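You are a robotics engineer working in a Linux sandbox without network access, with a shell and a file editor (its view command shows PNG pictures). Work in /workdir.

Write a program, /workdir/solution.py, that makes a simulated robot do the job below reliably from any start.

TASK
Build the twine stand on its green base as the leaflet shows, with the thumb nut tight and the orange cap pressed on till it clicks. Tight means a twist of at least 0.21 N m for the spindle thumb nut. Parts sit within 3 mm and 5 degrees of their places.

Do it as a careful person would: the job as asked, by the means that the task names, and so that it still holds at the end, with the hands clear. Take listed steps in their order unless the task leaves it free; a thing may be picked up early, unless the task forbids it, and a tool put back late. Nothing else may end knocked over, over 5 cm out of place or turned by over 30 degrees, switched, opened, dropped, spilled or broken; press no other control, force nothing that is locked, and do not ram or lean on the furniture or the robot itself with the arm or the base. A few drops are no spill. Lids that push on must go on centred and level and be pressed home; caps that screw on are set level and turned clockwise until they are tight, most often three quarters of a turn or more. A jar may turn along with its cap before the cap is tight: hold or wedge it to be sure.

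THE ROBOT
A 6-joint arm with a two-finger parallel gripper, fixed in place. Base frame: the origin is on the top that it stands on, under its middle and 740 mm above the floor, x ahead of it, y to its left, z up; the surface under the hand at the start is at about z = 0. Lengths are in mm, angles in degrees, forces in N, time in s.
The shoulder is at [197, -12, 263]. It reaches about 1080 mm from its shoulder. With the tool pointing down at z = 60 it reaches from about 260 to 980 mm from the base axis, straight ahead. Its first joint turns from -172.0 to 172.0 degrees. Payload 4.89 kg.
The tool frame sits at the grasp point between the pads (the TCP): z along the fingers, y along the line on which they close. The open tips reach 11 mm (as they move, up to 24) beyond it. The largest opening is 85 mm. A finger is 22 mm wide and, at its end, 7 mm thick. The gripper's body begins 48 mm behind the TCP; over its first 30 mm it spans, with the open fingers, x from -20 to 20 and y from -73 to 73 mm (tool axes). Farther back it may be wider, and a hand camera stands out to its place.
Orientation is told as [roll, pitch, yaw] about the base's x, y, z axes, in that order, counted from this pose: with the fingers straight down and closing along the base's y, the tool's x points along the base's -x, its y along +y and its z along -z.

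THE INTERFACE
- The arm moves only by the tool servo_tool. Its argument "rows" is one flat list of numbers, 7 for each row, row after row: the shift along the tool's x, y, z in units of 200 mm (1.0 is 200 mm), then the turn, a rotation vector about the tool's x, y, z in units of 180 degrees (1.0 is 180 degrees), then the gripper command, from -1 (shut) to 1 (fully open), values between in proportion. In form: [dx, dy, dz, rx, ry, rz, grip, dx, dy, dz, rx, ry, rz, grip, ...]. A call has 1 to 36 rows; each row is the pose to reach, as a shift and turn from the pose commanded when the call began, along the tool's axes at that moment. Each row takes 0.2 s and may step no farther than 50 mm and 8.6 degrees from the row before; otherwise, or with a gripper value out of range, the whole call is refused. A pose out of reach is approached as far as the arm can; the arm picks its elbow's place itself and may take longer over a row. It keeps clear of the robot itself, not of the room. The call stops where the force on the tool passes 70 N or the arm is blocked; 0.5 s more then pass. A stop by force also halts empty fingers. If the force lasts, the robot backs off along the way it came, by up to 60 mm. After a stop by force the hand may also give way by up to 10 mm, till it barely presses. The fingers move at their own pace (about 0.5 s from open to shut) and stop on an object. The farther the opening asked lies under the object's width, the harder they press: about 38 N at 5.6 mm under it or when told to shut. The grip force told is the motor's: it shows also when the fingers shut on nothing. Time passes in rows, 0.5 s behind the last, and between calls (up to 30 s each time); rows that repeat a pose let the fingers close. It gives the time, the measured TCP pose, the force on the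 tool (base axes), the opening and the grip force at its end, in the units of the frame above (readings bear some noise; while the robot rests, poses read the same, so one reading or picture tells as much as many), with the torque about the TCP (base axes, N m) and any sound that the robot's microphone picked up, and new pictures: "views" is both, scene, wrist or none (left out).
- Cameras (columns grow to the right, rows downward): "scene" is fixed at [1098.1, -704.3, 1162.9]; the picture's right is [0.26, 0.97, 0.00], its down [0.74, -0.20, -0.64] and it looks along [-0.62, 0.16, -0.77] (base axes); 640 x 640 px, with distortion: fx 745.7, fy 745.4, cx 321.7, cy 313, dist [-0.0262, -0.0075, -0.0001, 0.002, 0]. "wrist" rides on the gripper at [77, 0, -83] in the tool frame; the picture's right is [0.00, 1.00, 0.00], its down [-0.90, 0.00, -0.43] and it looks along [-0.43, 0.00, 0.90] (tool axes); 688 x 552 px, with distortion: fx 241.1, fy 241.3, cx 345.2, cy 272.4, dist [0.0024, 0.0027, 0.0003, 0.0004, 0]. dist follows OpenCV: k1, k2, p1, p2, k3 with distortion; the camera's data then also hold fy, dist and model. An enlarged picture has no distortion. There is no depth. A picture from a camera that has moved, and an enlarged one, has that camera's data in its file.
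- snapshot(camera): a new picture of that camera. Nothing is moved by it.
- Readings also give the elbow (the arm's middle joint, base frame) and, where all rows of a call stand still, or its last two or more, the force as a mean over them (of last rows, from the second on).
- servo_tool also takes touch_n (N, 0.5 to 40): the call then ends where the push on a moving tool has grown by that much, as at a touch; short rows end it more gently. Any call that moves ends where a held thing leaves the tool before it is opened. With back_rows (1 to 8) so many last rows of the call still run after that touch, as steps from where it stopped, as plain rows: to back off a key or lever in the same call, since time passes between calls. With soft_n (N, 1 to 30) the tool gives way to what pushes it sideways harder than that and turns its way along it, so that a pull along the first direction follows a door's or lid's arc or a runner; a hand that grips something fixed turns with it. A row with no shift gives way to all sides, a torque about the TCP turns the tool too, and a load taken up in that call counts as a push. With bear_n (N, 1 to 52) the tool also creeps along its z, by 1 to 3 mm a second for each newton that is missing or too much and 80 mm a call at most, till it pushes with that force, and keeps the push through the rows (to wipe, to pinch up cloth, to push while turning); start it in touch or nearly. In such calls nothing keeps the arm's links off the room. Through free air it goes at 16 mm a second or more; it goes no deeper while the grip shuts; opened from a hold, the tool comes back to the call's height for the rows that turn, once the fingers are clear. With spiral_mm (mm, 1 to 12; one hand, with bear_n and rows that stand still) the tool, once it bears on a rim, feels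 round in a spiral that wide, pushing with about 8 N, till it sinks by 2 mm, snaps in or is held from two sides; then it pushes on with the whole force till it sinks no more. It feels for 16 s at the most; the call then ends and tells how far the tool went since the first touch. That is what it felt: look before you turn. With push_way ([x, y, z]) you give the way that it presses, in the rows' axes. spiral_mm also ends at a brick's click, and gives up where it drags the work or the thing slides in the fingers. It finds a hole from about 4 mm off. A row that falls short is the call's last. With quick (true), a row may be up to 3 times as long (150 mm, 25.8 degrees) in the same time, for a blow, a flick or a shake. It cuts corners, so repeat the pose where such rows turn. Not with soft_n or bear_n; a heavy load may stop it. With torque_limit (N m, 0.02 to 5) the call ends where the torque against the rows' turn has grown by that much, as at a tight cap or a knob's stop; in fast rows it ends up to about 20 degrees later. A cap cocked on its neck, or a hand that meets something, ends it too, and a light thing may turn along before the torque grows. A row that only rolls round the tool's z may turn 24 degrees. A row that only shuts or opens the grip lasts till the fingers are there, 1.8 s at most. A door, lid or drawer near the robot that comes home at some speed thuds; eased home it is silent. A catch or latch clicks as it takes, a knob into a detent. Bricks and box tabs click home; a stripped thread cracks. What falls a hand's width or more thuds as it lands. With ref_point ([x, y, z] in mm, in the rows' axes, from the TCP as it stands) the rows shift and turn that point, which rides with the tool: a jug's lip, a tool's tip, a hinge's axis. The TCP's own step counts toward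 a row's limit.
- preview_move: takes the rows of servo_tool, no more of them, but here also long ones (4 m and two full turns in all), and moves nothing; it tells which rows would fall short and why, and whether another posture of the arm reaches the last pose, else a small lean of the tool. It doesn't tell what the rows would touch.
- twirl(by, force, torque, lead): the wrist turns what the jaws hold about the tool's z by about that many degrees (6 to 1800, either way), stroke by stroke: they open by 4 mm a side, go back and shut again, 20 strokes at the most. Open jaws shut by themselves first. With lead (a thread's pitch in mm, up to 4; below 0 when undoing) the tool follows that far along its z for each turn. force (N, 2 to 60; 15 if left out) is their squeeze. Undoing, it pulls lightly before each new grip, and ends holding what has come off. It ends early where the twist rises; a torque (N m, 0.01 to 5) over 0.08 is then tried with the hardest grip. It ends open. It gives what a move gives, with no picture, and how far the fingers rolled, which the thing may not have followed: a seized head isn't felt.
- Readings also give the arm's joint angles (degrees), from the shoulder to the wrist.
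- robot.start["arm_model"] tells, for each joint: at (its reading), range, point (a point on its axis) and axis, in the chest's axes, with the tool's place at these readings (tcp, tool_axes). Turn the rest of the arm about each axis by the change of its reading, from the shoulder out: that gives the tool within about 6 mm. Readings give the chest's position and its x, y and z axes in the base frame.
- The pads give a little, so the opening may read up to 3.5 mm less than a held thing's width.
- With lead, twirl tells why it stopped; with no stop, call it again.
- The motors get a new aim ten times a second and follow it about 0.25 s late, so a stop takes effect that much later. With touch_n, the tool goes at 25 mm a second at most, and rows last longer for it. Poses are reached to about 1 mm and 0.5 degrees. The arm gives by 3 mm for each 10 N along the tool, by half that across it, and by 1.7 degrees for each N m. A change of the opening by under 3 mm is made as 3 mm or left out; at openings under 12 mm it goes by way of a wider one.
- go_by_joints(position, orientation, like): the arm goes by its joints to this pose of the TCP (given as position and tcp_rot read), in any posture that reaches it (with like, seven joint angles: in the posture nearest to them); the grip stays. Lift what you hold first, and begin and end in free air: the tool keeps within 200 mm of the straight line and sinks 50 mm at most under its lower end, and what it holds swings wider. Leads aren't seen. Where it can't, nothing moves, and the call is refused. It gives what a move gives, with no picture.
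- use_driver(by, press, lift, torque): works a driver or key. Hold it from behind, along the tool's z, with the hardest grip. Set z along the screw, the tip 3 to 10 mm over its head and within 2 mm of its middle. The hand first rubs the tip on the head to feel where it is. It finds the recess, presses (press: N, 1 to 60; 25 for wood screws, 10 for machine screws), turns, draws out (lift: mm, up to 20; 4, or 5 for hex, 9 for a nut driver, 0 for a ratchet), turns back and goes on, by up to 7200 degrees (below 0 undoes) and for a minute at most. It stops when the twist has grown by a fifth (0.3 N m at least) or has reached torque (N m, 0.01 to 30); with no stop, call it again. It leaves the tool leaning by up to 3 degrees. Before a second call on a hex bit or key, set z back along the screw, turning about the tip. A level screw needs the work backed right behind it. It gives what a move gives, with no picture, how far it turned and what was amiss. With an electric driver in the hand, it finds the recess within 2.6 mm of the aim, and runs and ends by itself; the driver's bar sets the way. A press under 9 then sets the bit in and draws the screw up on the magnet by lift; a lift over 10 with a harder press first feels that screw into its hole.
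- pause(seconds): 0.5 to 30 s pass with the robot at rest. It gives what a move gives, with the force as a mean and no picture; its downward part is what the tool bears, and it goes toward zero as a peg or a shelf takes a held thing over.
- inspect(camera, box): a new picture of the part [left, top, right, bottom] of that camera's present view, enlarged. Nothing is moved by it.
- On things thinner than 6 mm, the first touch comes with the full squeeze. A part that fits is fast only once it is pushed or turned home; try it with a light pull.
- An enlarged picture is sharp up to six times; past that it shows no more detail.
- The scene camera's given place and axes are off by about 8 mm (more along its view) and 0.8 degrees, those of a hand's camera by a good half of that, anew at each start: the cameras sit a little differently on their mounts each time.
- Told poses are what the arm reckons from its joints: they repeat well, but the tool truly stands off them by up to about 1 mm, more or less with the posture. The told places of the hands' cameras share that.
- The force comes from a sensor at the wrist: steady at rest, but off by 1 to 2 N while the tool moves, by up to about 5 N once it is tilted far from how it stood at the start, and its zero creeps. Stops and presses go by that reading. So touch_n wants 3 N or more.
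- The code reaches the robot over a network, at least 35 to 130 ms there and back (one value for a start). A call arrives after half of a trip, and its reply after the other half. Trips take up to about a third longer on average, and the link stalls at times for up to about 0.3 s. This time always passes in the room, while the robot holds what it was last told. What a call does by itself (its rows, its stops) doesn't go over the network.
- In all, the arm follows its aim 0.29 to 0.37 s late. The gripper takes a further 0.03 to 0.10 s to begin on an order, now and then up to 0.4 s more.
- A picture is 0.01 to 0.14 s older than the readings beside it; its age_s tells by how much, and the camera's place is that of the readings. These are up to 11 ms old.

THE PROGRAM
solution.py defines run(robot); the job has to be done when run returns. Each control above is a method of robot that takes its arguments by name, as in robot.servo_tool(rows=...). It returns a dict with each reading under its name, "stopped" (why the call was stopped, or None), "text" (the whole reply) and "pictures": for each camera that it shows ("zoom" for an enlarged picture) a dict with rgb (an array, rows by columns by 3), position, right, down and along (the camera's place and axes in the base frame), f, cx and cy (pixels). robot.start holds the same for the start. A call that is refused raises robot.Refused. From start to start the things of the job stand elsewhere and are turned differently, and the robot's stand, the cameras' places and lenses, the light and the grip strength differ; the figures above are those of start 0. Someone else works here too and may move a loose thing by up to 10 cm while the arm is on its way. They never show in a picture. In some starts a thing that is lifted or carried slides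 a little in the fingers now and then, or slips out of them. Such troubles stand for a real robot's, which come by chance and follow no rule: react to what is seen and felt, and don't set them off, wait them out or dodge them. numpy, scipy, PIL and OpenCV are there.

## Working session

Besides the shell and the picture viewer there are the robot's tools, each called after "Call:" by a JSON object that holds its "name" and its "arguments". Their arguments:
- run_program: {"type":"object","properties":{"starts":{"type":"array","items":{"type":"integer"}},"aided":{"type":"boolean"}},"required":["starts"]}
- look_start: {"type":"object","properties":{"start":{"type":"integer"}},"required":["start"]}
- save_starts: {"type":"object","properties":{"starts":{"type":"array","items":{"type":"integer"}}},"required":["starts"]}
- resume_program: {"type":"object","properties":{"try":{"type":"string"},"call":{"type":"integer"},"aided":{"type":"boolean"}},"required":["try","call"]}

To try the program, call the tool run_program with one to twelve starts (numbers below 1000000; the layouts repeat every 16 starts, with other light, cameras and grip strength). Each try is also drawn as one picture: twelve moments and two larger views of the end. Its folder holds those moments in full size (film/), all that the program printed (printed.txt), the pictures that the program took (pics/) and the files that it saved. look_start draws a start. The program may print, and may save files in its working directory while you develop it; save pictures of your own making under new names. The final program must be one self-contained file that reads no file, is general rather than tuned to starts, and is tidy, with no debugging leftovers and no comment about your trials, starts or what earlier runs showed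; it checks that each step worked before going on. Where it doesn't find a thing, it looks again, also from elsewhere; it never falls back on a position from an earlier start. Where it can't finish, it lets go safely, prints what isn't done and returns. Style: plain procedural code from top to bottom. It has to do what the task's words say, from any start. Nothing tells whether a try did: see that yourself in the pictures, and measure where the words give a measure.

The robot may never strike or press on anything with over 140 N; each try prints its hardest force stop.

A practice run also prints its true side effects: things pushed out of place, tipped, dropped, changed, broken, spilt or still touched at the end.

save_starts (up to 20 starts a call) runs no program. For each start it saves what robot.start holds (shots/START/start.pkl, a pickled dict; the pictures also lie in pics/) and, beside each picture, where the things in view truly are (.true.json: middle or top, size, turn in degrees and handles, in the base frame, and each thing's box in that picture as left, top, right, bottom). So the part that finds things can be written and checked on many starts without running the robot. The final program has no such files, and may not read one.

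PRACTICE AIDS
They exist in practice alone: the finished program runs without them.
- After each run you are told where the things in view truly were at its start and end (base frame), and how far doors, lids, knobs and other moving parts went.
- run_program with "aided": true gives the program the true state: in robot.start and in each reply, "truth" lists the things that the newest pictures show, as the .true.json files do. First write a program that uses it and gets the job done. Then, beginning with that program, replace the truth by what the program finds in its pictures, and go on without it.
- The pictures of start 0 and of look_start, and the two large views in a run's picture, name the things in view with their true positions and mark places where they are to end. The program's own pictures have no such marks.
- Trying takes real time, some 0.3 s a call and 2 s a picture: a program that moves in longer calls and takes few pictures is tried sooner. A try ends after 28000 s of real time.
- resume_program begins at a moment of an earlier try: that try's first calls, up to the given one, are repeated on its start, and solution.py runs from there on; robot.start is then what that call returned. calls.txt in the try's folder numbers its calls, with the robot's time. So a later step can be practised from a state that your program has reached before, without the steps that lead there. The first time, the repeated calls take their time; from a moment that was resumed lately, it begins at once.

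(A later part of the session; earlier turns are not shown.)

View /tmp/a.png

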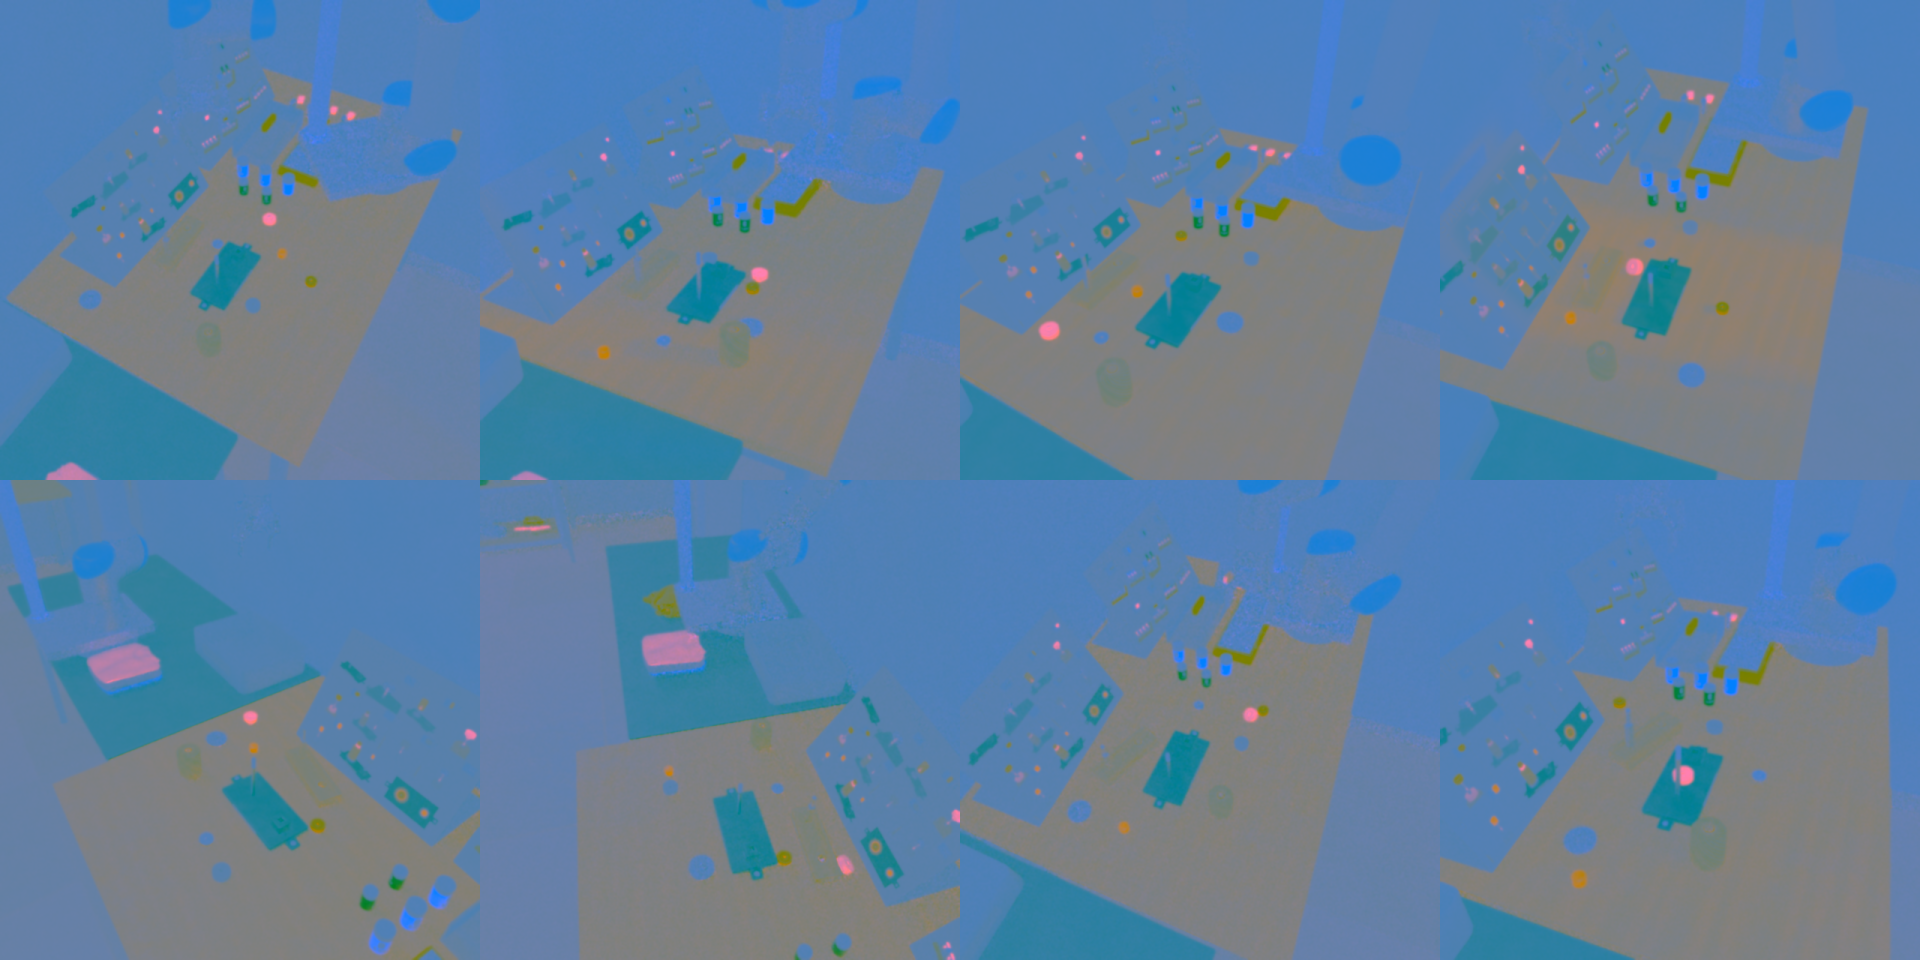

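```bash
cd /workdir; cat > dev/c0.py <<'EOF'
import numpy as np, cv2, pickle
from types import SimpleNamespace
from scipy.spatial.transform import Rotation
np.set_printoptions(precision=2,suppress=True,linewidth=160)
DOWN = np.diag([-1.0, 1.0, -1.0])
def heading(d): return np.array([np.cos(np.radians(d)), np.sin(np.radians(d)), 0.0])
def tool_axes(rot): return Rotation.from_euler("xyz", rot, degrees=True).as_matrix() @ DOWN
def arm_posture(p, rot):
    R=tool_axes(rot); W=p-242*R[:,2]; d=W[:2]-[60,0]; r=np.linalg.norm(d)
    j1=np.degrees(np.arctan2(d[1],d[0])-np.arcsin(min(134/r,1)))
    fwd,side=heading(j1),heading(j1+90)
    a=np.cross(R[:,2],side); a/=np.linalg.norm(a)
    V=W-100*a
    return j1,np.hypot((V-[60,0,0])@fwd,V[2]-263)
def note(job,r):
    job.reply=r; job.at=np.array(r['position'],float)
    rot=np.array(r['tcp_rot'],float); j=r['joint angles']
    rot[2]+=360*np.round((j[0]-j[-1]-rot[2])/360); job.rot=rot
    return r
def glide(job,p,rot,step=45,rest=0,**kw):
    p,rot=np.array(p,float),np.array(rot,float)
    p0,r0=job.aim
    n=int(max(1,np.ceil(np.linalg.norm(p-p0)/step),np.ceil(np.abs(rot-r0).sum()/8)))
    todo=[(p0+(p-p0)*t,r0+(rot-r0)*t) for t in [*np.arange(1,n+1)/n,*[1]*rest]]
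    while todo:
        batch,todo=todo[:36],todo[36:]
        R=tool_axes(job.aim[1]); rows=[]
        for q,r in batch:
            rows+=[*(q-job.aim[0])@R/200,*Rotation.from_matrix(R.T@tool_axes(r)).as_rotvec()/np.pi,job.opening/42.5-1]
        r=note(job,job.robot.servo_tool(rows=[float(x) for x in rows],**kw))
        job.aim=batch[-1]
        if r['stopped']:
            print('STOP',r['stopped']); job.aim=(job.at,job.rot); break
    if np.linalg.norm(job.at-job.aim[0])>1: job.aim=(job.at,job.rot)
    return r
def mkview(pic):
    return dict(rgb=pic['rgb'],eye=np.array(pic['position'],float),axes=np.array([pic['right'],pic['down'],pic['along']],float).T,f=np.array([pic['f'],pic.get('fy',pic['f'])]),c=np.array([pic['cx'],pic['cy']]),dist=pic.get('dist',np.zeros(5)))
def project(v,P):
    q=(np.asarray(P,float)-v['eye'])@v['axes']; z=np.maximum(q[...,2:],1)
    n=np.clip(q[...,:2]/z,-2,2); k1,k2,p1,p2,_=v['dist']; x,y=n[...,0],n[...,1]; r=x*x+y*y
    g=1+k1*r+k2*r*r
    return np.stack([x*g+2*p1*x*y+p2*(r+2*x*x),y*g+p1*(r+2*y*y)+2*p2*x*y],-1)*v['f']+v['c']
def plan(v,img,ctr,half,res,z,border=0):
    g=np.arange(-half,half+1e-6,res); X,Y=np.meshgrid(g+ctr[0],g+ctr[1])
    uv=project(v,np.stack([X,Y,z+0*X],-1)).astype('f4')
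    return cv2.remap(img,uv[...,0],uv[...,1],cv2.INTER_LINEAR,borderValue=border)
def chroma(rgb,s=1):
    L=np.log(cv2.GaussianBlur(rgb.astype('f4'),(0,0),s)+4)
    u=L[...,0]-L[...,1]; w=L[...,2]-L[...,1]
    m=(u>.12)&(w<-.12)
    return u-np.median(u[m]),w-np.median(w[m]),L[...,1]-np.median(L[...,1][m])
def coarse_base(v):
    u,w,l=chroma(v['rgb'])
    green=((u<-.5)&(w<.38)).astype('f4'); wood=((np.abs(u)<.25)&(np.abs(w)<.25)).astype('f4')
    res=5;half=1100
    G=plan(v,green,(0,0),half,res,10); Wd=plan(v,wood,(0,0),half,res,10)
    best=(0,)
    g=np.arange(-130,131,res);X,Y=np.meshgrid(g,g)
    for a in range(0,180,6):
        h=heading(a); x=np.abs(X*h[0]+Y*h[1]); y=np.abs(-X*h[1]+Y*h[0])
        k1=((x<90)&(y<45)).astype('f4'); k2=((x<120)&(y<75)&~((x<100)&(y<55))).astype('f4')
        s=cv2.filter2D(G,-1,k1/k1.sum())*cv2.filter2D(Wd,-1,k2/k2.sum())
        i,j=np.unravel_index(s.argmax(),s.shape)
        if s[i,j]>best[0]: best=(s[i,j],j*res-half,i*res-half,a)
    return best
EOF
cat > dev/an3.py <<'EOF'
exec(open('dev/c0.py').read())
import time,glob
for s in list(range(20))+[22,27,35,43]:
    d=pickle.load(open(f'shots/{s}/start.pkl','rb')); v=mkview(d['pictures']['scene'])
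    t=time.time();b=coarse_base(v);print(s,np.array(b),round(time.time()-t,1),np.array(arm_posture(np.array(d['position']),d['tcp_rot'])),d['joint angles'][0])
EOF
python3 dev/an3.py
```

```text
0 [   0.86  280.   -530.    132.  ] 0.5 [-94.99 576.47] -95.0
1 [   0.74  660.   -185.      6.  ] 0.4 [-17.5 543.6] -17.5
2 [   0.87  575.   -235.      0.  ] 0.5 [-80.82 480.39] -80.8
3 [   0.88  655.   -210.      6.  ] 0.5 [-65.5  543.06] -65.5
4 [   0.9  275.  -535.   132. ] 0.4 [-109.85  444.31] -109.9
5 [   0.91  670.   -170.      0.  ] 0.4 [-91.87 532.6 ] -91.9
6 [   0.81  645.   -195.    174.  ] 0.4 [-65.81 618.01] -65.8
7 [  0.87 890.    45.   174.  ] 0.4 [ 33.44 482.29] 33.5
8 [   0.87  705.   -185.      0.  ] 0.4 [-79.33 500.57] -79.3
9 [   0.78  655.   -190.      0.  ] 0.4 [-54.46 490.86] -54.4
10 [   0.71  675.   -195.    174.  ] 0.5 [ -3.52 450.05] -3.5
11 [   0.86  810.   -215.      0.  ] 0.4 [ 13.2  349.92] 13.2
12 [   0.91  670.   -165.      0.  ] 0.6 [-37.07 409.  ] -37.1
13 [   0.74  665.   -195.    174.  ] 0.5 [-66.61 488.34] -66.6
14 [   0.82  645.   -220.      6.  ] 0.4 [-31.87 475.54] -31.9
15 [   0.9  610.  -180.     0. ] 0.5 [  8.3  409.82] 8.2
16 [   0.86  300.   -530.    138.  ] 0.5 [-101.83  459.04] -101.8
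17 [   0.85  675.   -180.      6.  ] 0.5 [ -0.52 410.81] -0.5
18 [   0.86  560.   -260.      6.  ] 0.5 [-83.7  629.69] -83.7
19 [   0.86  650.   -190.      0.  ] 0.5 [-79.   440.38] -79.0
22 [   0.86  670.   -195.      0.  ] 0.5 [-30.37 523.71] -30.4
27 [   0.85  855.   -205.    174.  ] 0.6 [ 13.3  349.27] 13.3
35 [   0.78  650.   -205.      6.  ] 0.5 [-16.72 458.66] -16.7
43 [   0.87  865.   -220.      0.  ] 0.4 [  6.72 346.15] 6.7
```

```bash
cd /workdir; cat > dev/e7.py <<'EOF'
LOG=[]
def hand_view(job):
    R=tool_axes(job.rot)
    return dict(eye=job.at+R@[77,0,-83],axes=R@np.array([[0,1,0],[-.903,0,-.43],[-.43,0,.903]]).T,f=np.array([241.1,241.1]),c=np.array([345.2,272.4]),dist=np.zeros(5))
def shot(job,tag,P=None,half=58):
    if P is None: pic=job.robot.snapshot(camera='wrist')['pictures']['wrist']
    else:
        u,v=project(hand_view(job),P); hv=half*.8
        u=np.clip(u,half,688-half);v=np.clip(v,hv,552-hv)
        pic=job.robot.inspect(camera='wrist',box=[int(u-half),int(v-hv),int(u+half),int(v+hv)])['pictures']['zoom']
    pic=dict(pic); rgb=pic['rgb']; pic['rgb']=cv2.imencode('.png',rgb)[1].tobytes()
    LOG.append(dict(tag=tag,P=P,at=job.at,rot=job.rot,pic=pic))
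    return mkview(dict(pic,rgb=rgb))
def fit_yaw(p,yaw):
    j1,_=arm_posture(np.array(p,float),[0,0,yaw]); y=j1+(yaw-j1+180)%360-180
    return float(np.clip(y,j1-165,j1+165))
def view(job,xy,z,yaw,back=77):
    p=np.array([*xy[:2],z],float)+back*heading(yaw)
    while arm_posture(p,[0,0,yaw])[1]>808: p[:2]-=5*(p[:2]-[60,0])/np.linalg.norm(p[:2]-[60,0])
    glide(job,p,[0,0,fit_yaw(p,yaw)],rest=2)
def run(robot):
    job=SimpleNamespace(robot=robot,opening=85); note(job,robot.start); job.aim=(job.at,job.rot)
    _,x,y,a=coarse_base(mkview(robot.start['pictures']['scene']))
    glide(job,[*job.at[:2],max(job.at[2],340)],job.rot)
    az=np.degrees(np.arctan2(y,x))
    view(job,(x,y),330,az); v=shot(job,'over')
    _,x,y,a=coarse_base(v); c=np.array([x,y,0.])
    z=shot(job,'overzoom',c+[0,0,30],120)
    L=plan(z,cv2.GaussianBlur(z['rgb'][...,1].astype('f4'),(0,0),4),c,100,1,34)
    dark=[]
    for s in (1,-1):
        q=(100+s*62*heading(a)[:2]).astype(int); W=L[q[1]-14:q[1]+15,q[0]-14:q[0]+15]; i,j=np.unravel_index(W.argmin(),W.shape); dark.append((W.min(),s,q+[j-14,i-14]-100))
    _,s,q=min(dark,key=lambda t:t[0]); so=c+[*q,34]
    a=a+180*(s>0); sp=so+102*heading(a)+[0,0,88]
    print('base',c,a,so,sp)
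    T={}
    for k in range(4):
        yaw=az+[0,90,-90,-160][k]
        view(job,c+60*heading(yaw),320,yaw); shot(job,'survey')
    for t in robot.snapshot(camera='scene')['truth']+robot.start['truth']: T.setdefault(t['name'],t)
    for yaw in (az-120,az,az+120):
        view(job,sp,240,yaw,0); shot(job,'high',(sp+so)/2,150)
        view(job,sp,165,yaw,0); shot(job,'tip',sp)
    view(job,so,165,az+90); shot(job,'socket',so)
    view(job,so,165,az-60); shot(job,'socket',so)
    for n in ['square guide post','spool carrier','twine spool','centring cone','spindle thumb nut','guide pulley','drag weight','post cap']:
        if n not in T: print('no',n); continue
        P=np.array(T[n]['centre']); yaw=np.degrees(np.arctan2(P[1],P[0]))
        far=np.hypot(P[0]-60,P[1])>820
        glide(job,[*job.at[:2],220],job.rot)
        view(job,P,220,yaw+(150 if far else 60))
        view(job,P,170,yaw+(150 if far else 60)); shot(job,'nadir '+n,P,130)
        view(job,P,155,yaw+(40 if far else -50),0); shot(job,'slant '+n,P,75)
    pickle.dump(dict(log=LOG,truth=T,base=(c,a,so,sp)),open('log.pkl','wb'))
EOF
cat dev/c0.py dev/e7.py > solution.py
```

```text
(no output)
```

Call:
{"name": "run_program", "arguments": {"starts": [6,11,12,0], "aided": true}}

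```text
start 6: the program ran to its end; ended at 129 s after 77 calls; force stops 0; side effects: none; picture: runs/011_start6/film.png
truly, at the start (base frame, mm): spool carrier middle [832.0, -58.0, 11.0], turned 127.0 degrees; twine spool middle [875.0, -231.0, 37.0], turned -138.0 degrees; centring cone middle [606.0, -261.0, 13.0], turned 92.0 degrees; square guide post middle [714.0, -327.0, 61.0], turned -180.0 degrees; guide pulley middle [443.0, -180.0, 7.0], turned 41.0 degrees; drag weight middle [522.0, -256.0, 6.0], turned -160.0 degrees; spindle thumb nut middle [657.0, -42.0, 8.0], turned -126.0 degrees; post cap middle [780.0, -345.0, 9.0], turned -165.0 degrees; large round battery middle [316.0, -338.0, 31.0], turned -180.0 degrees; medium round battery middle [382.0, -298.0, 25.0], turned -130.0 degrees; battery leaflet middle [145.0, -527.0, 133.0], turned -180.0 degrees; twine stand leaflet middle [723.0, -516.0, 133.0], turned 178.0 degrees; large round battery middle [316.0, -263.0, 31.0], turned 155.0 degrees
truly, at the end (base frame, mm): spool carrier middle [832.0, -58.0, 11.0], turned 127.0 degrees; twine spool middle [875.0, -231.0, 37.0], turned -138.0 degrees; centring cone middle [606.0, -261.0, 13.0], turned 92.0 degrees; square guide post middle [714.0, -327.0, 61.0], turned -180.0 degrees; guide pulley middle [443.0, -180.0, 7.0], turned 41.0 degrees; drag weight middle [522.0, -256.0, 6.0], turned -160.0 degrees; spindle thumb nut middle [657.0, -42.0, 8.0], turned -126.0 degrees; post cap middle [780.0, -345.0, 9.0], turned -165.0 degrees; drilled beech block middle [664.0, -328.0, 13.0], turned -180.0 degrees; twine stand leaflet middle [723.0, -516.0, 133.0], turned 178.0 degrees; medium round battery middle [382.0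, -298.0, 25.0], turned -130.0 degrees; medium round battery middle [382.0, -223.0, 25.0], turned -155.0 degrees; clothes basket middle [1185.0, -487.0, 43.0], turned -180.0 degrees
base [ 660. -185.    0.] 0 [ 600. -186.   34.] [ 702. -186.  122.]

start 11: the program ran to its end; ended at 91 s after 77 calls; force stops 0; side effects: pressed on door wall with the arm or base; picture: runs/011_start11/film.png
truly, at the start (base frame, mm): spool carrier middle [901.0, -322.0, 11.0], turned -62.0 degrees; twine spool middle [593.0, -98.0, 37.0], turned -17.0 degrees; centring cone middle [969.0, -28.0, 13.0], turned -36.0 degrees; square guide post middle [855.0, -67.0, 61.0], turned -3.0 degrees; guide pulley middle [685.0, -355.0, 7.0], turned 92.0 degrees; drag weight middle [746.0, -102.0, 6.0], turned 32.0 degrees; spindle thumb nut middle [923.0, -145.0, 8.0], turned 80.0 degrees; post cap middle [634.0, -351.0, 9.0], turned -83.0 degrees; clothes basket middle [315.0, 88.0, 43.0], turned 0.0 degrees; folded red t-shirt middle [184.0, -265.0, 50.0], turned 0.0 degrees
truly, at the end (base frame, mm): spool carrier middle [901.0, -322.0, 11.0], turned -62.0 degrees; twine spool middle [593.0, -98.0, 37.0], turned -17.0 degrees; centring cone middle [969.0, -28.0, 13.0], turned -36.0 degrees; square guide post middle [855.0, -67.0, 61.0], turned -3.0 degrees; guide pulley middle [685.0, -355.0, 7.0], turned 92.0 degrees; drag weight middle [746.0, -102.0, 6.0], turned 32.0 degrees; spindle thumb nut middle [923.0, -145.0, 8.0], turned 80.0 degrees; post cap middle [634.0, -351.0, 9.0], turned -83.0 degrees; drilled beech block middle [905.0, -69.0, 13.0], turned -3.0 degrees
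pped in row 2: the arm was blocked (upper arm on something outside); the commanded pose is now the measured one
STOP stopped in row 3: the arm was blocked (upper arm on something outside); the commanded pose is now the measured one
STOP stopped in row 2: the arm was blocked (upper arm on something outside); the commanded pose is now the measured one
STOP stopped in row 2: the arm was blocked (upper arm on something outside); the commanded pose is now the measured one
STOP stopped in row 2: the arm was blocked (upper arm on something outside); the commanded pose is now the measured one
STOP stopped in row 2: the arm was blocked (upper arm on something outside); the commanded pose is now the measured one
STOP stopped in row 2: the arm was blocked (upper arm on something outside); the commanded pose is now the measured one
STOP stopped in row 2: the arm was blocked (upper arm on something outside); the commanded pose is now the measured one
STOP stopped in row 2: the arm was blocked (upper arm on something outside); the commanded pose is now the measured one
STOP stopped in row 2: the arm was blocked (upper arm on something outside); the commanded pose is now the measured one
STOP stopped in row 2: the arm was blocked (upper arm on something outside); the commanded pose is now the measured one
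STOP stopped in row 2: the arm was blocked (upper arm on something outside); the commanded pose is now the measured one
STOP stopped in row 2: the arm was blocked (upper arm on something outside); the commanded pose is now the measured one
STOP stopped in row 2: the arm was blocked; the commanded pose is now the measured one
STOP stopped in row 3: the arm was blocked; the commanded pose is now the measured one
STOP stopped in row 2: the arm was blocked; the commanded pose is now the measured one
STOP stopped in row 2: the arm was blocked; the commanded pose is now the measured one
STOP stopped in row 2: the arm was blocked (upper arm on something outside); the commanded pose is now the measured one
STOP stopped in row 2: the arm was blocked (upper arm on something outside); the commanded pose is now the measured one
STOP stopped in row 2: the arm was blocked (upper arm on something outside); the commanded pose is now the measured one
STOP stopped in row 2: the arm was blocked (upper arm on something outside); the commanded pose is now the measured one
STOP stopped in row 2: the arm was blocked (upper arm on something outside); the commanded pose is now the measured one

start 12: the program ran to its end; ended at 132 s after 77 calls; force stops 0; side effects: none; picture: runs/011_start12/film.png
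truly, at the start (base frame, mm): spool carrier middle [859.0, -352.0, 11.0], turned -165.0 degrees; twine spool middle [730.0, -52.0, 37.0], turned 96.0 degrees; centring cone middle [452.0, -66.0, 13.0], turned 8.0 degrees; square guide post middle [736.0, -336.0, 61.0], turned 161.0 degrees; guide pulley middle [544.0, -63.0, 7.0], turned -39.0 degrees; drag weight middle [468.0, -212.0, 6.0], turned 174.0 degrees; spindle thumb nut middle [424.0, -42.0, 8.0], turned 125.0 degrees; post cap middle [855.0, -236.0, 9.0], turned 135.0 degrees; large round battery middle [317.0, -188.0, 31.0], turned 130.0 degrees; medium round battery middle [383.0, -223.0, 25.0], turned -155.0 degrees; large round battery middle [317.0, -263.0, 31.0], turned 155.0 degrees; medium round battery middle [383.0, -298.0, 25.0], turned -130.0 degrees; large round battery middle [317.0, -338.0, 31.0], turned -180.0 degrees; battery case middle [145.0, -188.0, 17.0], turned -180.0 degrees
truly, at the end (base frame, mm): spool carrier middle [859.0, -352.0, 11.0], turned -165.0 degrees; twine spool middle [730.0, -52.0, 37.0], turned 96.0 degrees; centring cone middle [452.0, -66.0, 13.0], turned 8.0 degrees; square guide post middle [736.0, -336.0, 61.0], turned 161.0 degrees; guide pulley middle [544.0, -63.0, 7.0], turned -39.0 degrees; drag weight middle [468.0, -212.0, 6.0], turned 174.0 degrees; spindle thumb nut middle [424.0, -42.0, 8.0], turned 125.0 degrees; post cap middle [855.0, -236.0, 9.0], turned 135.0 degrees; drilled beech block middle [688.0, -319.0, 13.0], turned 161.0 degrees; twine stand leaflet middle [716.0, -520.0, 133.0], turned -179.0 degrees; clothes basket middle [1185.0, -488.0, 43.0], turned 180.0 degrees
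base [ 665. -195.    0.] 0 [ 605. -191.   34.] [ 707. -191.  122.]

start 0: the program ran to its end; ended at 129 s after 77 calls; force stops 0; side effects: none; picture: runs/011_start0/film.png
truly, at the start (base frame, mm): spool carrier middle [250.0, -877.0, 11.0], turned -90.0 degrees; twine spool middle [456.0, -621.0, 37.0], turned 56.0 degrees; centring cone middle [123.0, -373.0, 12.0], turned 177.0 degrees; square guide post middle [173.0, -663.0, 61.0], turned 137.0 degrees; guide pulley middle [375.0, -493.0, 7.0], turned 119.0 degrees; drag weight middle [164.0, -530.0, 6.0], turned -128.0 degrees; spindle thumb nut middle [348.0, -333.0, 8.0], turned 30.0 degrees; post cap middle [241.0, -375.0, 9.0], turned -166.0 degrees; twine stand leaflet middle [13.0, -724.0, 133.0], turned 133.0 degrees; drilled beech block middle [136.0, -629.0, 13.0], turned 137.0 degrees; medium round battery middle [-10.0, -411.0, 25.0], turned -175.0 degrees; medium round battery middle [43.0, -358.0, 25.0], turned 160.0 degrees
truly, at the end (base frame, mm): spool carrier middle [250.0, -877.0, 11.0], turned -90.0 degrees; twine spool middle [456.0, -621.0, 37.0], turned 56.0 degrees; centring cone middle [123.0, -373.0, 12.0], turned 177.0 degrees; square guide post middle [173.0, -663.0, 61.0], turned 137.0 degrees; guide pulley middle [375.0, -493.0, 7.0], turned 119.0 degrees; drag weight middle [164.0, -530.0, 6.0], turned -128.0 degrees; spindle thumb nut middle [348.0, -333.0, 8.0], turned 30.0 degrees; post cap middle [241.0, -375.0, 9.0], turned -166.0 degrees; medium round battery middle [43.0, -358.0, 25.0], turned 160.0 degrees; large round battery middle [21.0, -286.0, 31.0], turned 85.0 degrees; medium round battery middle [-10.0, -411.0, 25.0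], turned -175.0 degrees; large round battery middle [-32.0, -339.0, 31.0], turned 110.0 degrees; drilled beech block middle [136.0, -629.0, 13.0], turned 137.0 degrees; large round battery middle [-85.0, -392.0, 31.0], turned 135.0 degrees; twine stand leaflet middle [13.0, -724.0, 133.0], turned 133.0 degrees; battery case middle [-101.0, -165.0, 17.0], turned 135.0 degrees
base [ 265. -530.    0.] 312 [ 226. -490.   34.] [ 294.25 -565.8   122.  ]
```

```bash
cd /workdir; head -12 runs/011_start11/printed.txt; head -8 runs/011_start11/calls.txt; python3 -c "
import pickle
d=pickle.load(open('runs/011_start11/log.pkl','rb'))
for l in d['log'][:30]: print(l['tag'],l['at'],l['rot'])
s=pickle.load(open('shots/11/start.pkl','rb')); print(s['text']); print(s['arm_model'])
s=pickle.load(open('shots/43/start.pkl','rb')); print(s['text'])
"
```

```text
STOP stopped in row 4: the arm was blocked; the commanded pose is now the measured one
base [ 435. -140.    0.] 90 [ 421. -216.   34.] [ 421. -114.  122.]
STOP stopped in row 2: the arm was blocked (upper arm on something outside); the commanded pose is now the measured one
STOP stopped in row 3: the arm was blocked (upper arm on something outside); the commanded pose is now the measured one
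STOP stopped in row 2: the arm was blocked (upper arm on something outside); the commanded pose is now the measured one
STOP stopped in row 2: the arm was blocked (upper arm on something outside); the commanded pose is now the measured one
STOP stopped in row 2: the arm was blocked (upper arm on something outside); the commanded pose is now the measured one
STOP stopped in row 2: the arm was blocked (upper arm on something outside); the commanded pose is now the measured one
STOP stopped in row 2: the arm was blocked (upper arm on something outside); the commanded pose is now the measured one
STOP stopped in row 2: the arm was blocked (upper arm on something outside); the commanded pose is now the measured one
STOP stopped in row 2: the arm was blocked (upper arm on something outside); the commanded pose is now the measured one
STOP stopped in row 2: the arm was blocked (upper arm on something outside); the commanded pose is now the measured one
1 1.5 s servo_tool
2 2.9 s servo_tool
3 3.0 s snapshot
4 5.3 s inspect
5 6.2 s servo_tool
6 6.3 s snapshot
7 7.5 s servo_tool
8 7.6 s snapshot
over [210.   25.6 351.1] [-19.8  29.3  11.2]
overzoom [210.   25.6 351.1] [-19.8  29.3  11.2]
survey [210.2  25.7 350.9] [-19.7  29.4  11.6]
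survey [226.   24.5 350.2] [-18.3  27.4  16.4]
survey [226.8  25.  350.1] [-18.2  27.3  16.7]
survey [227.1  25.2 350.2] [-18.1  27.2  16.8]
high [227.8  25.7 350.2] [-18.   27.1  16.9]
tip [228.3  26.  350.1] [-18.   26.9  16.9]
high [229.3  26.1 349.6] [-17.7  26.8  17.3]
tip [230.4  26.4 348.1] [-17.5  26.6  17.8]
high [231.6  26.4 347.2] [-17.6  26.7  18.6]
tip [233.1  26.9 343.4] [-16.8  26.5  19.9]
socket [235.1  26.7 341.5] [-16.4  26.2  21. ]
socket [235.8  27.6 340.6] [-16.1  26.1  21.4]
nadir square guide post [257.6  28.7 318.4] [-15.7  25.4  22.7]
slant square guide post [261.5  28.7 317.2] [-15.6  25.2  22.7]
nadir spool carrier [269.9  26.5 220.9] [-15.1  24.5  24.8]
slant spool carrier [274.6  27.1 220.7] [-14.8  24.3  25.3]
nadir twine spool [276.3  27.4 219. ] [-14.4  24.1  26. ]
slant twine spool [277.6  27.8 219.1] [-14.4  24.   26.1]
nadir centring cone [903.   12.3 170.7] [1.000e-01 2.000e-01 1.484e+02]
slant centring cone [963.3 -27.7 155.6] [ 0.   0.3 38.4]
nadir spindle thumb nut [863.  -96.9 169.7] [1.00e-01 1.00e-01 1.41e+02]
slant spindle thumb nut [ 923.  -145.1  154.5] [ 0.3  0.1 31. ]
nadir guide pulley [ 749.4 -313.4  169.8] [ 0.1  0.1 32.4]
slant guide pulley [ 684.4 -354.7  155.2] [  0.1   0.1 -77.5]
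nadir drag weight [793.1 -41.2 170.1] [ 0.4 -0.1 52.1]
slant drag weight [ 745.9 -101.9  155.5] [  0.    0.  -57.8]
nadir post cap [ 699.3 -310.9  170. ] [ 0.1  0.  30.8]
slant post cap [ 634.1 -350.7  155. ] [  0.1   0.2 -78.9]
clock: 0.0
position: [127.4, 56.0, 352.8]
tcp_rot: [-22.6, 32.4, 14.1]
force: [0.0, 0.0, 0.0]
wrist_torque: [0.0, 0.0, 0.0]
width: 85.1
grip_force: 0.0
joint angles: [13.2, -41.2, 0.0, 129.5, 56.2, 113.1, -0.9]
elbow: [-213.9, -56.9, 582.9]
chest position: [0.2, 0.0, 263.0]
chest axes: [[1.0, 0.0, 0.0], [0.0, 1.0, 0.0], [0.0, 0.0, 1.0]]
{'at': [13.18, -41.21, 0.0, 129.46, 56.17, 113.06, -0.86], 'range': [[-170.0, 170.0], [-95.0, 112.0], [0.0, 0.0], [2.0, 164.0], [-66.0, 273.0], [-170.0, 170.0], [-175.0, 175.0]], 'point': [[60.0, 0.0, 0.0], [28.5, 134.4, 0.0], [28.5, 134.4, 0.0], [-214.2, -57.0, 319.8], [167.3, 32.3, 331.8], [138.3, 156.0, 331.8], [182.2, 126.0, 200.7]], 'axis': [[0.0, 0.0, 1.0], [-0.228, 0.9737, 0.0], [0.0, 0.0, 0.0], [-0.228, 0.9737, 0.0], [0.228, -0.9737, 0.0], [-0.8251, -0.1932, 0.531], [-0.3864, -0.4927, -0.7797]], 'slides': [False, False, False, False, False, False, False], 'tcp': [127.3, 56.0, 90.0], 'tool_axes': [[-0.8188, -0.206, 0.5359], [-0.4247, 0.8454, -0.3239], [-0.3864, -0.4927, -0.7797]]}
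clock: 0.0
position: [349.4, 169.0, 298.3]
tcp_rot: [0.0, 0.0, 0.0]
force: [0.0, 0.0, 0.0]
wrist_torque: [0.0, 0.0, 0.0]
width: 85.3
grip_force: 0.1
joint angles: [6.7, -23.3, 0.0, 130.1, 106.8, 90.0, 6.7]
elbow: [-108.0, -13.1, 653.1]
chest position: [-0.0, -0.0, 262.9]
chest axes: [[1.0, 0.0, 0.0], [0.0, 1.0, 0.0], [0.0, 0.0, 1.0]]
```

View /workdir/runs/011_start11/film.png

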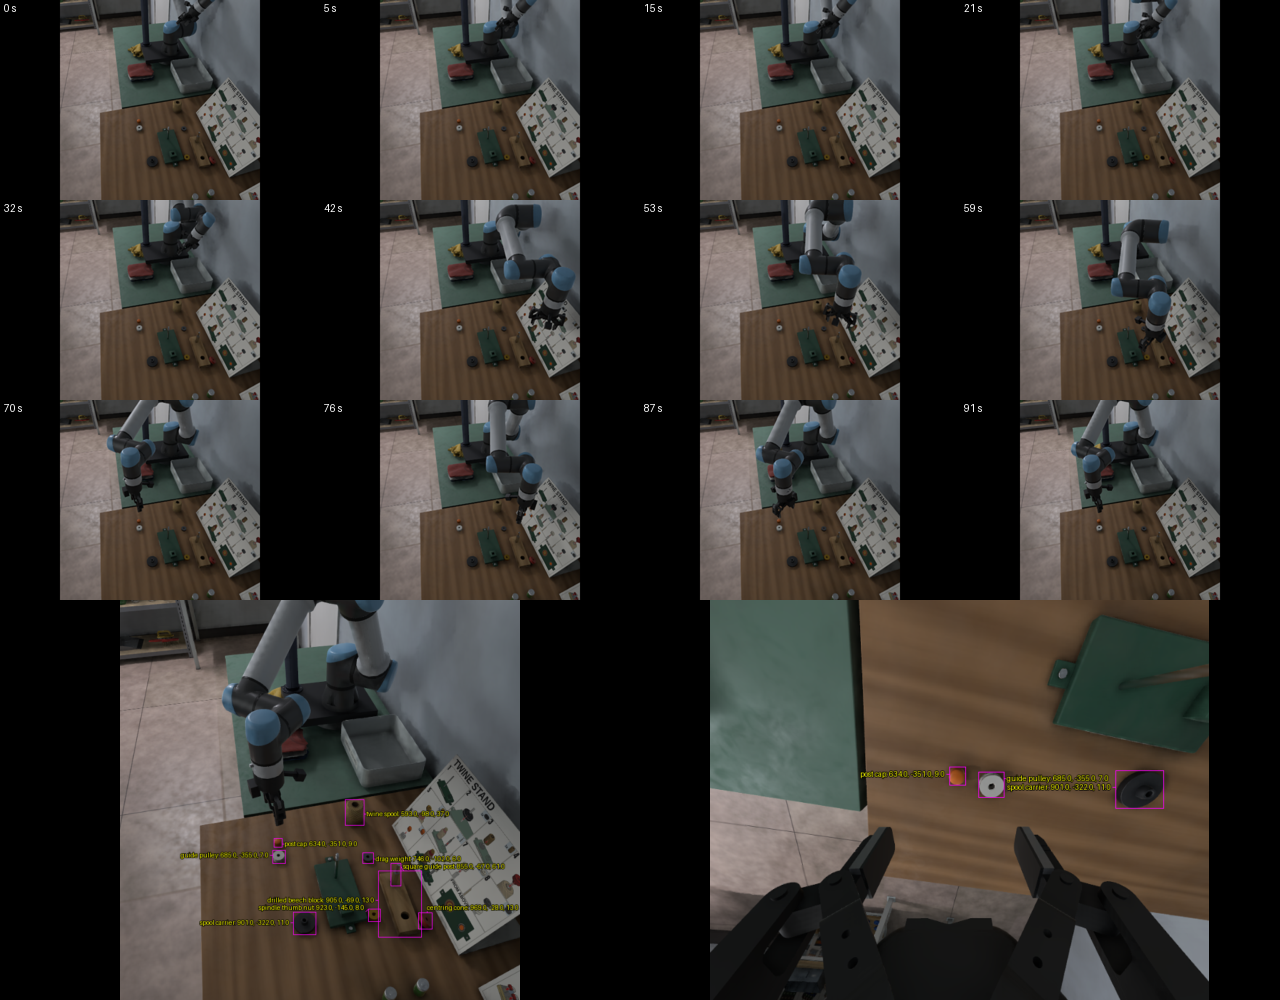

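```bash
cd /workdir; cat >> dev/c0.py <<'EOF'
def swing_out(job,p,rot):
    ends=[]
    for q,r in (job.aim,(np.array(p,float),np.array(rot,float))):
        j1,_=arm_posture(q,r); W=q-242*tool_axes(r)[:,2]-[60,0,0]
        ends.append(np.r_[j1,W@heading(j1),W[2],r])
    todo=[]
    for t in np.linspace(0,1,37)[1:]:
        e=ends[0]+(ends[1]-ends[0])*t
        todo.append(([60,0,e[2]]+e[1]*heading(e[0])+134*heading(e[0]+90)+242*tool_axes(e[3:])[:,2],e[3:]))
    R=tool_axes(job.aim[1]); rows=[]
    for q,r in todo:
        rows+=[*(q-job.aim[0])@R/200,*Rotation.from_matrix(R.T@tool_axes(r)).as_rotvec()/np.pi,job.opening/42.5-1]
    r=note(job,job.robot.servo_tool(rows=[float(x) for x in rows]))
    if r['stopped']: print('STOP',r['stopped'])
    job.aim=(job.at,job.rot)
EOF
python3 - <<'EOF'
s=open('/workdir/dev/e7.py').read()
s=s.replace("    view(job,(x,y),330,az); v=shot","    swing_out(job,[x*.9,y*.9,330],[0,0,az])\n    view(job,(x,y),330,az); v=shot")
s=s.replace("    for t in robot.snapshot(camera='scene')['truth']+robot.start['truth']: T.setdefault(t['name'],t)","    for t in robot.snapshot(camera='scene')['truth']+robot.start['truth']+TT: T.setdefault(t['name'],t)")
s=s.replace("    if P is None: pic=job.robot.snapshot(camera='wrist')['pictures']['wrist']","    if P is None: r=job.robot.snapshot(camera='wrist'); pic=r['pictures']['wrist']; TT.extend(r['truth'])").replace("LOG=[]","LOG=[];TT=[]")
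open('/workdir/dev/e7.py','w').write(s)
EOF
cat dev/c0.py dev/e7.py > solution.py
```

```text
(no output)
```

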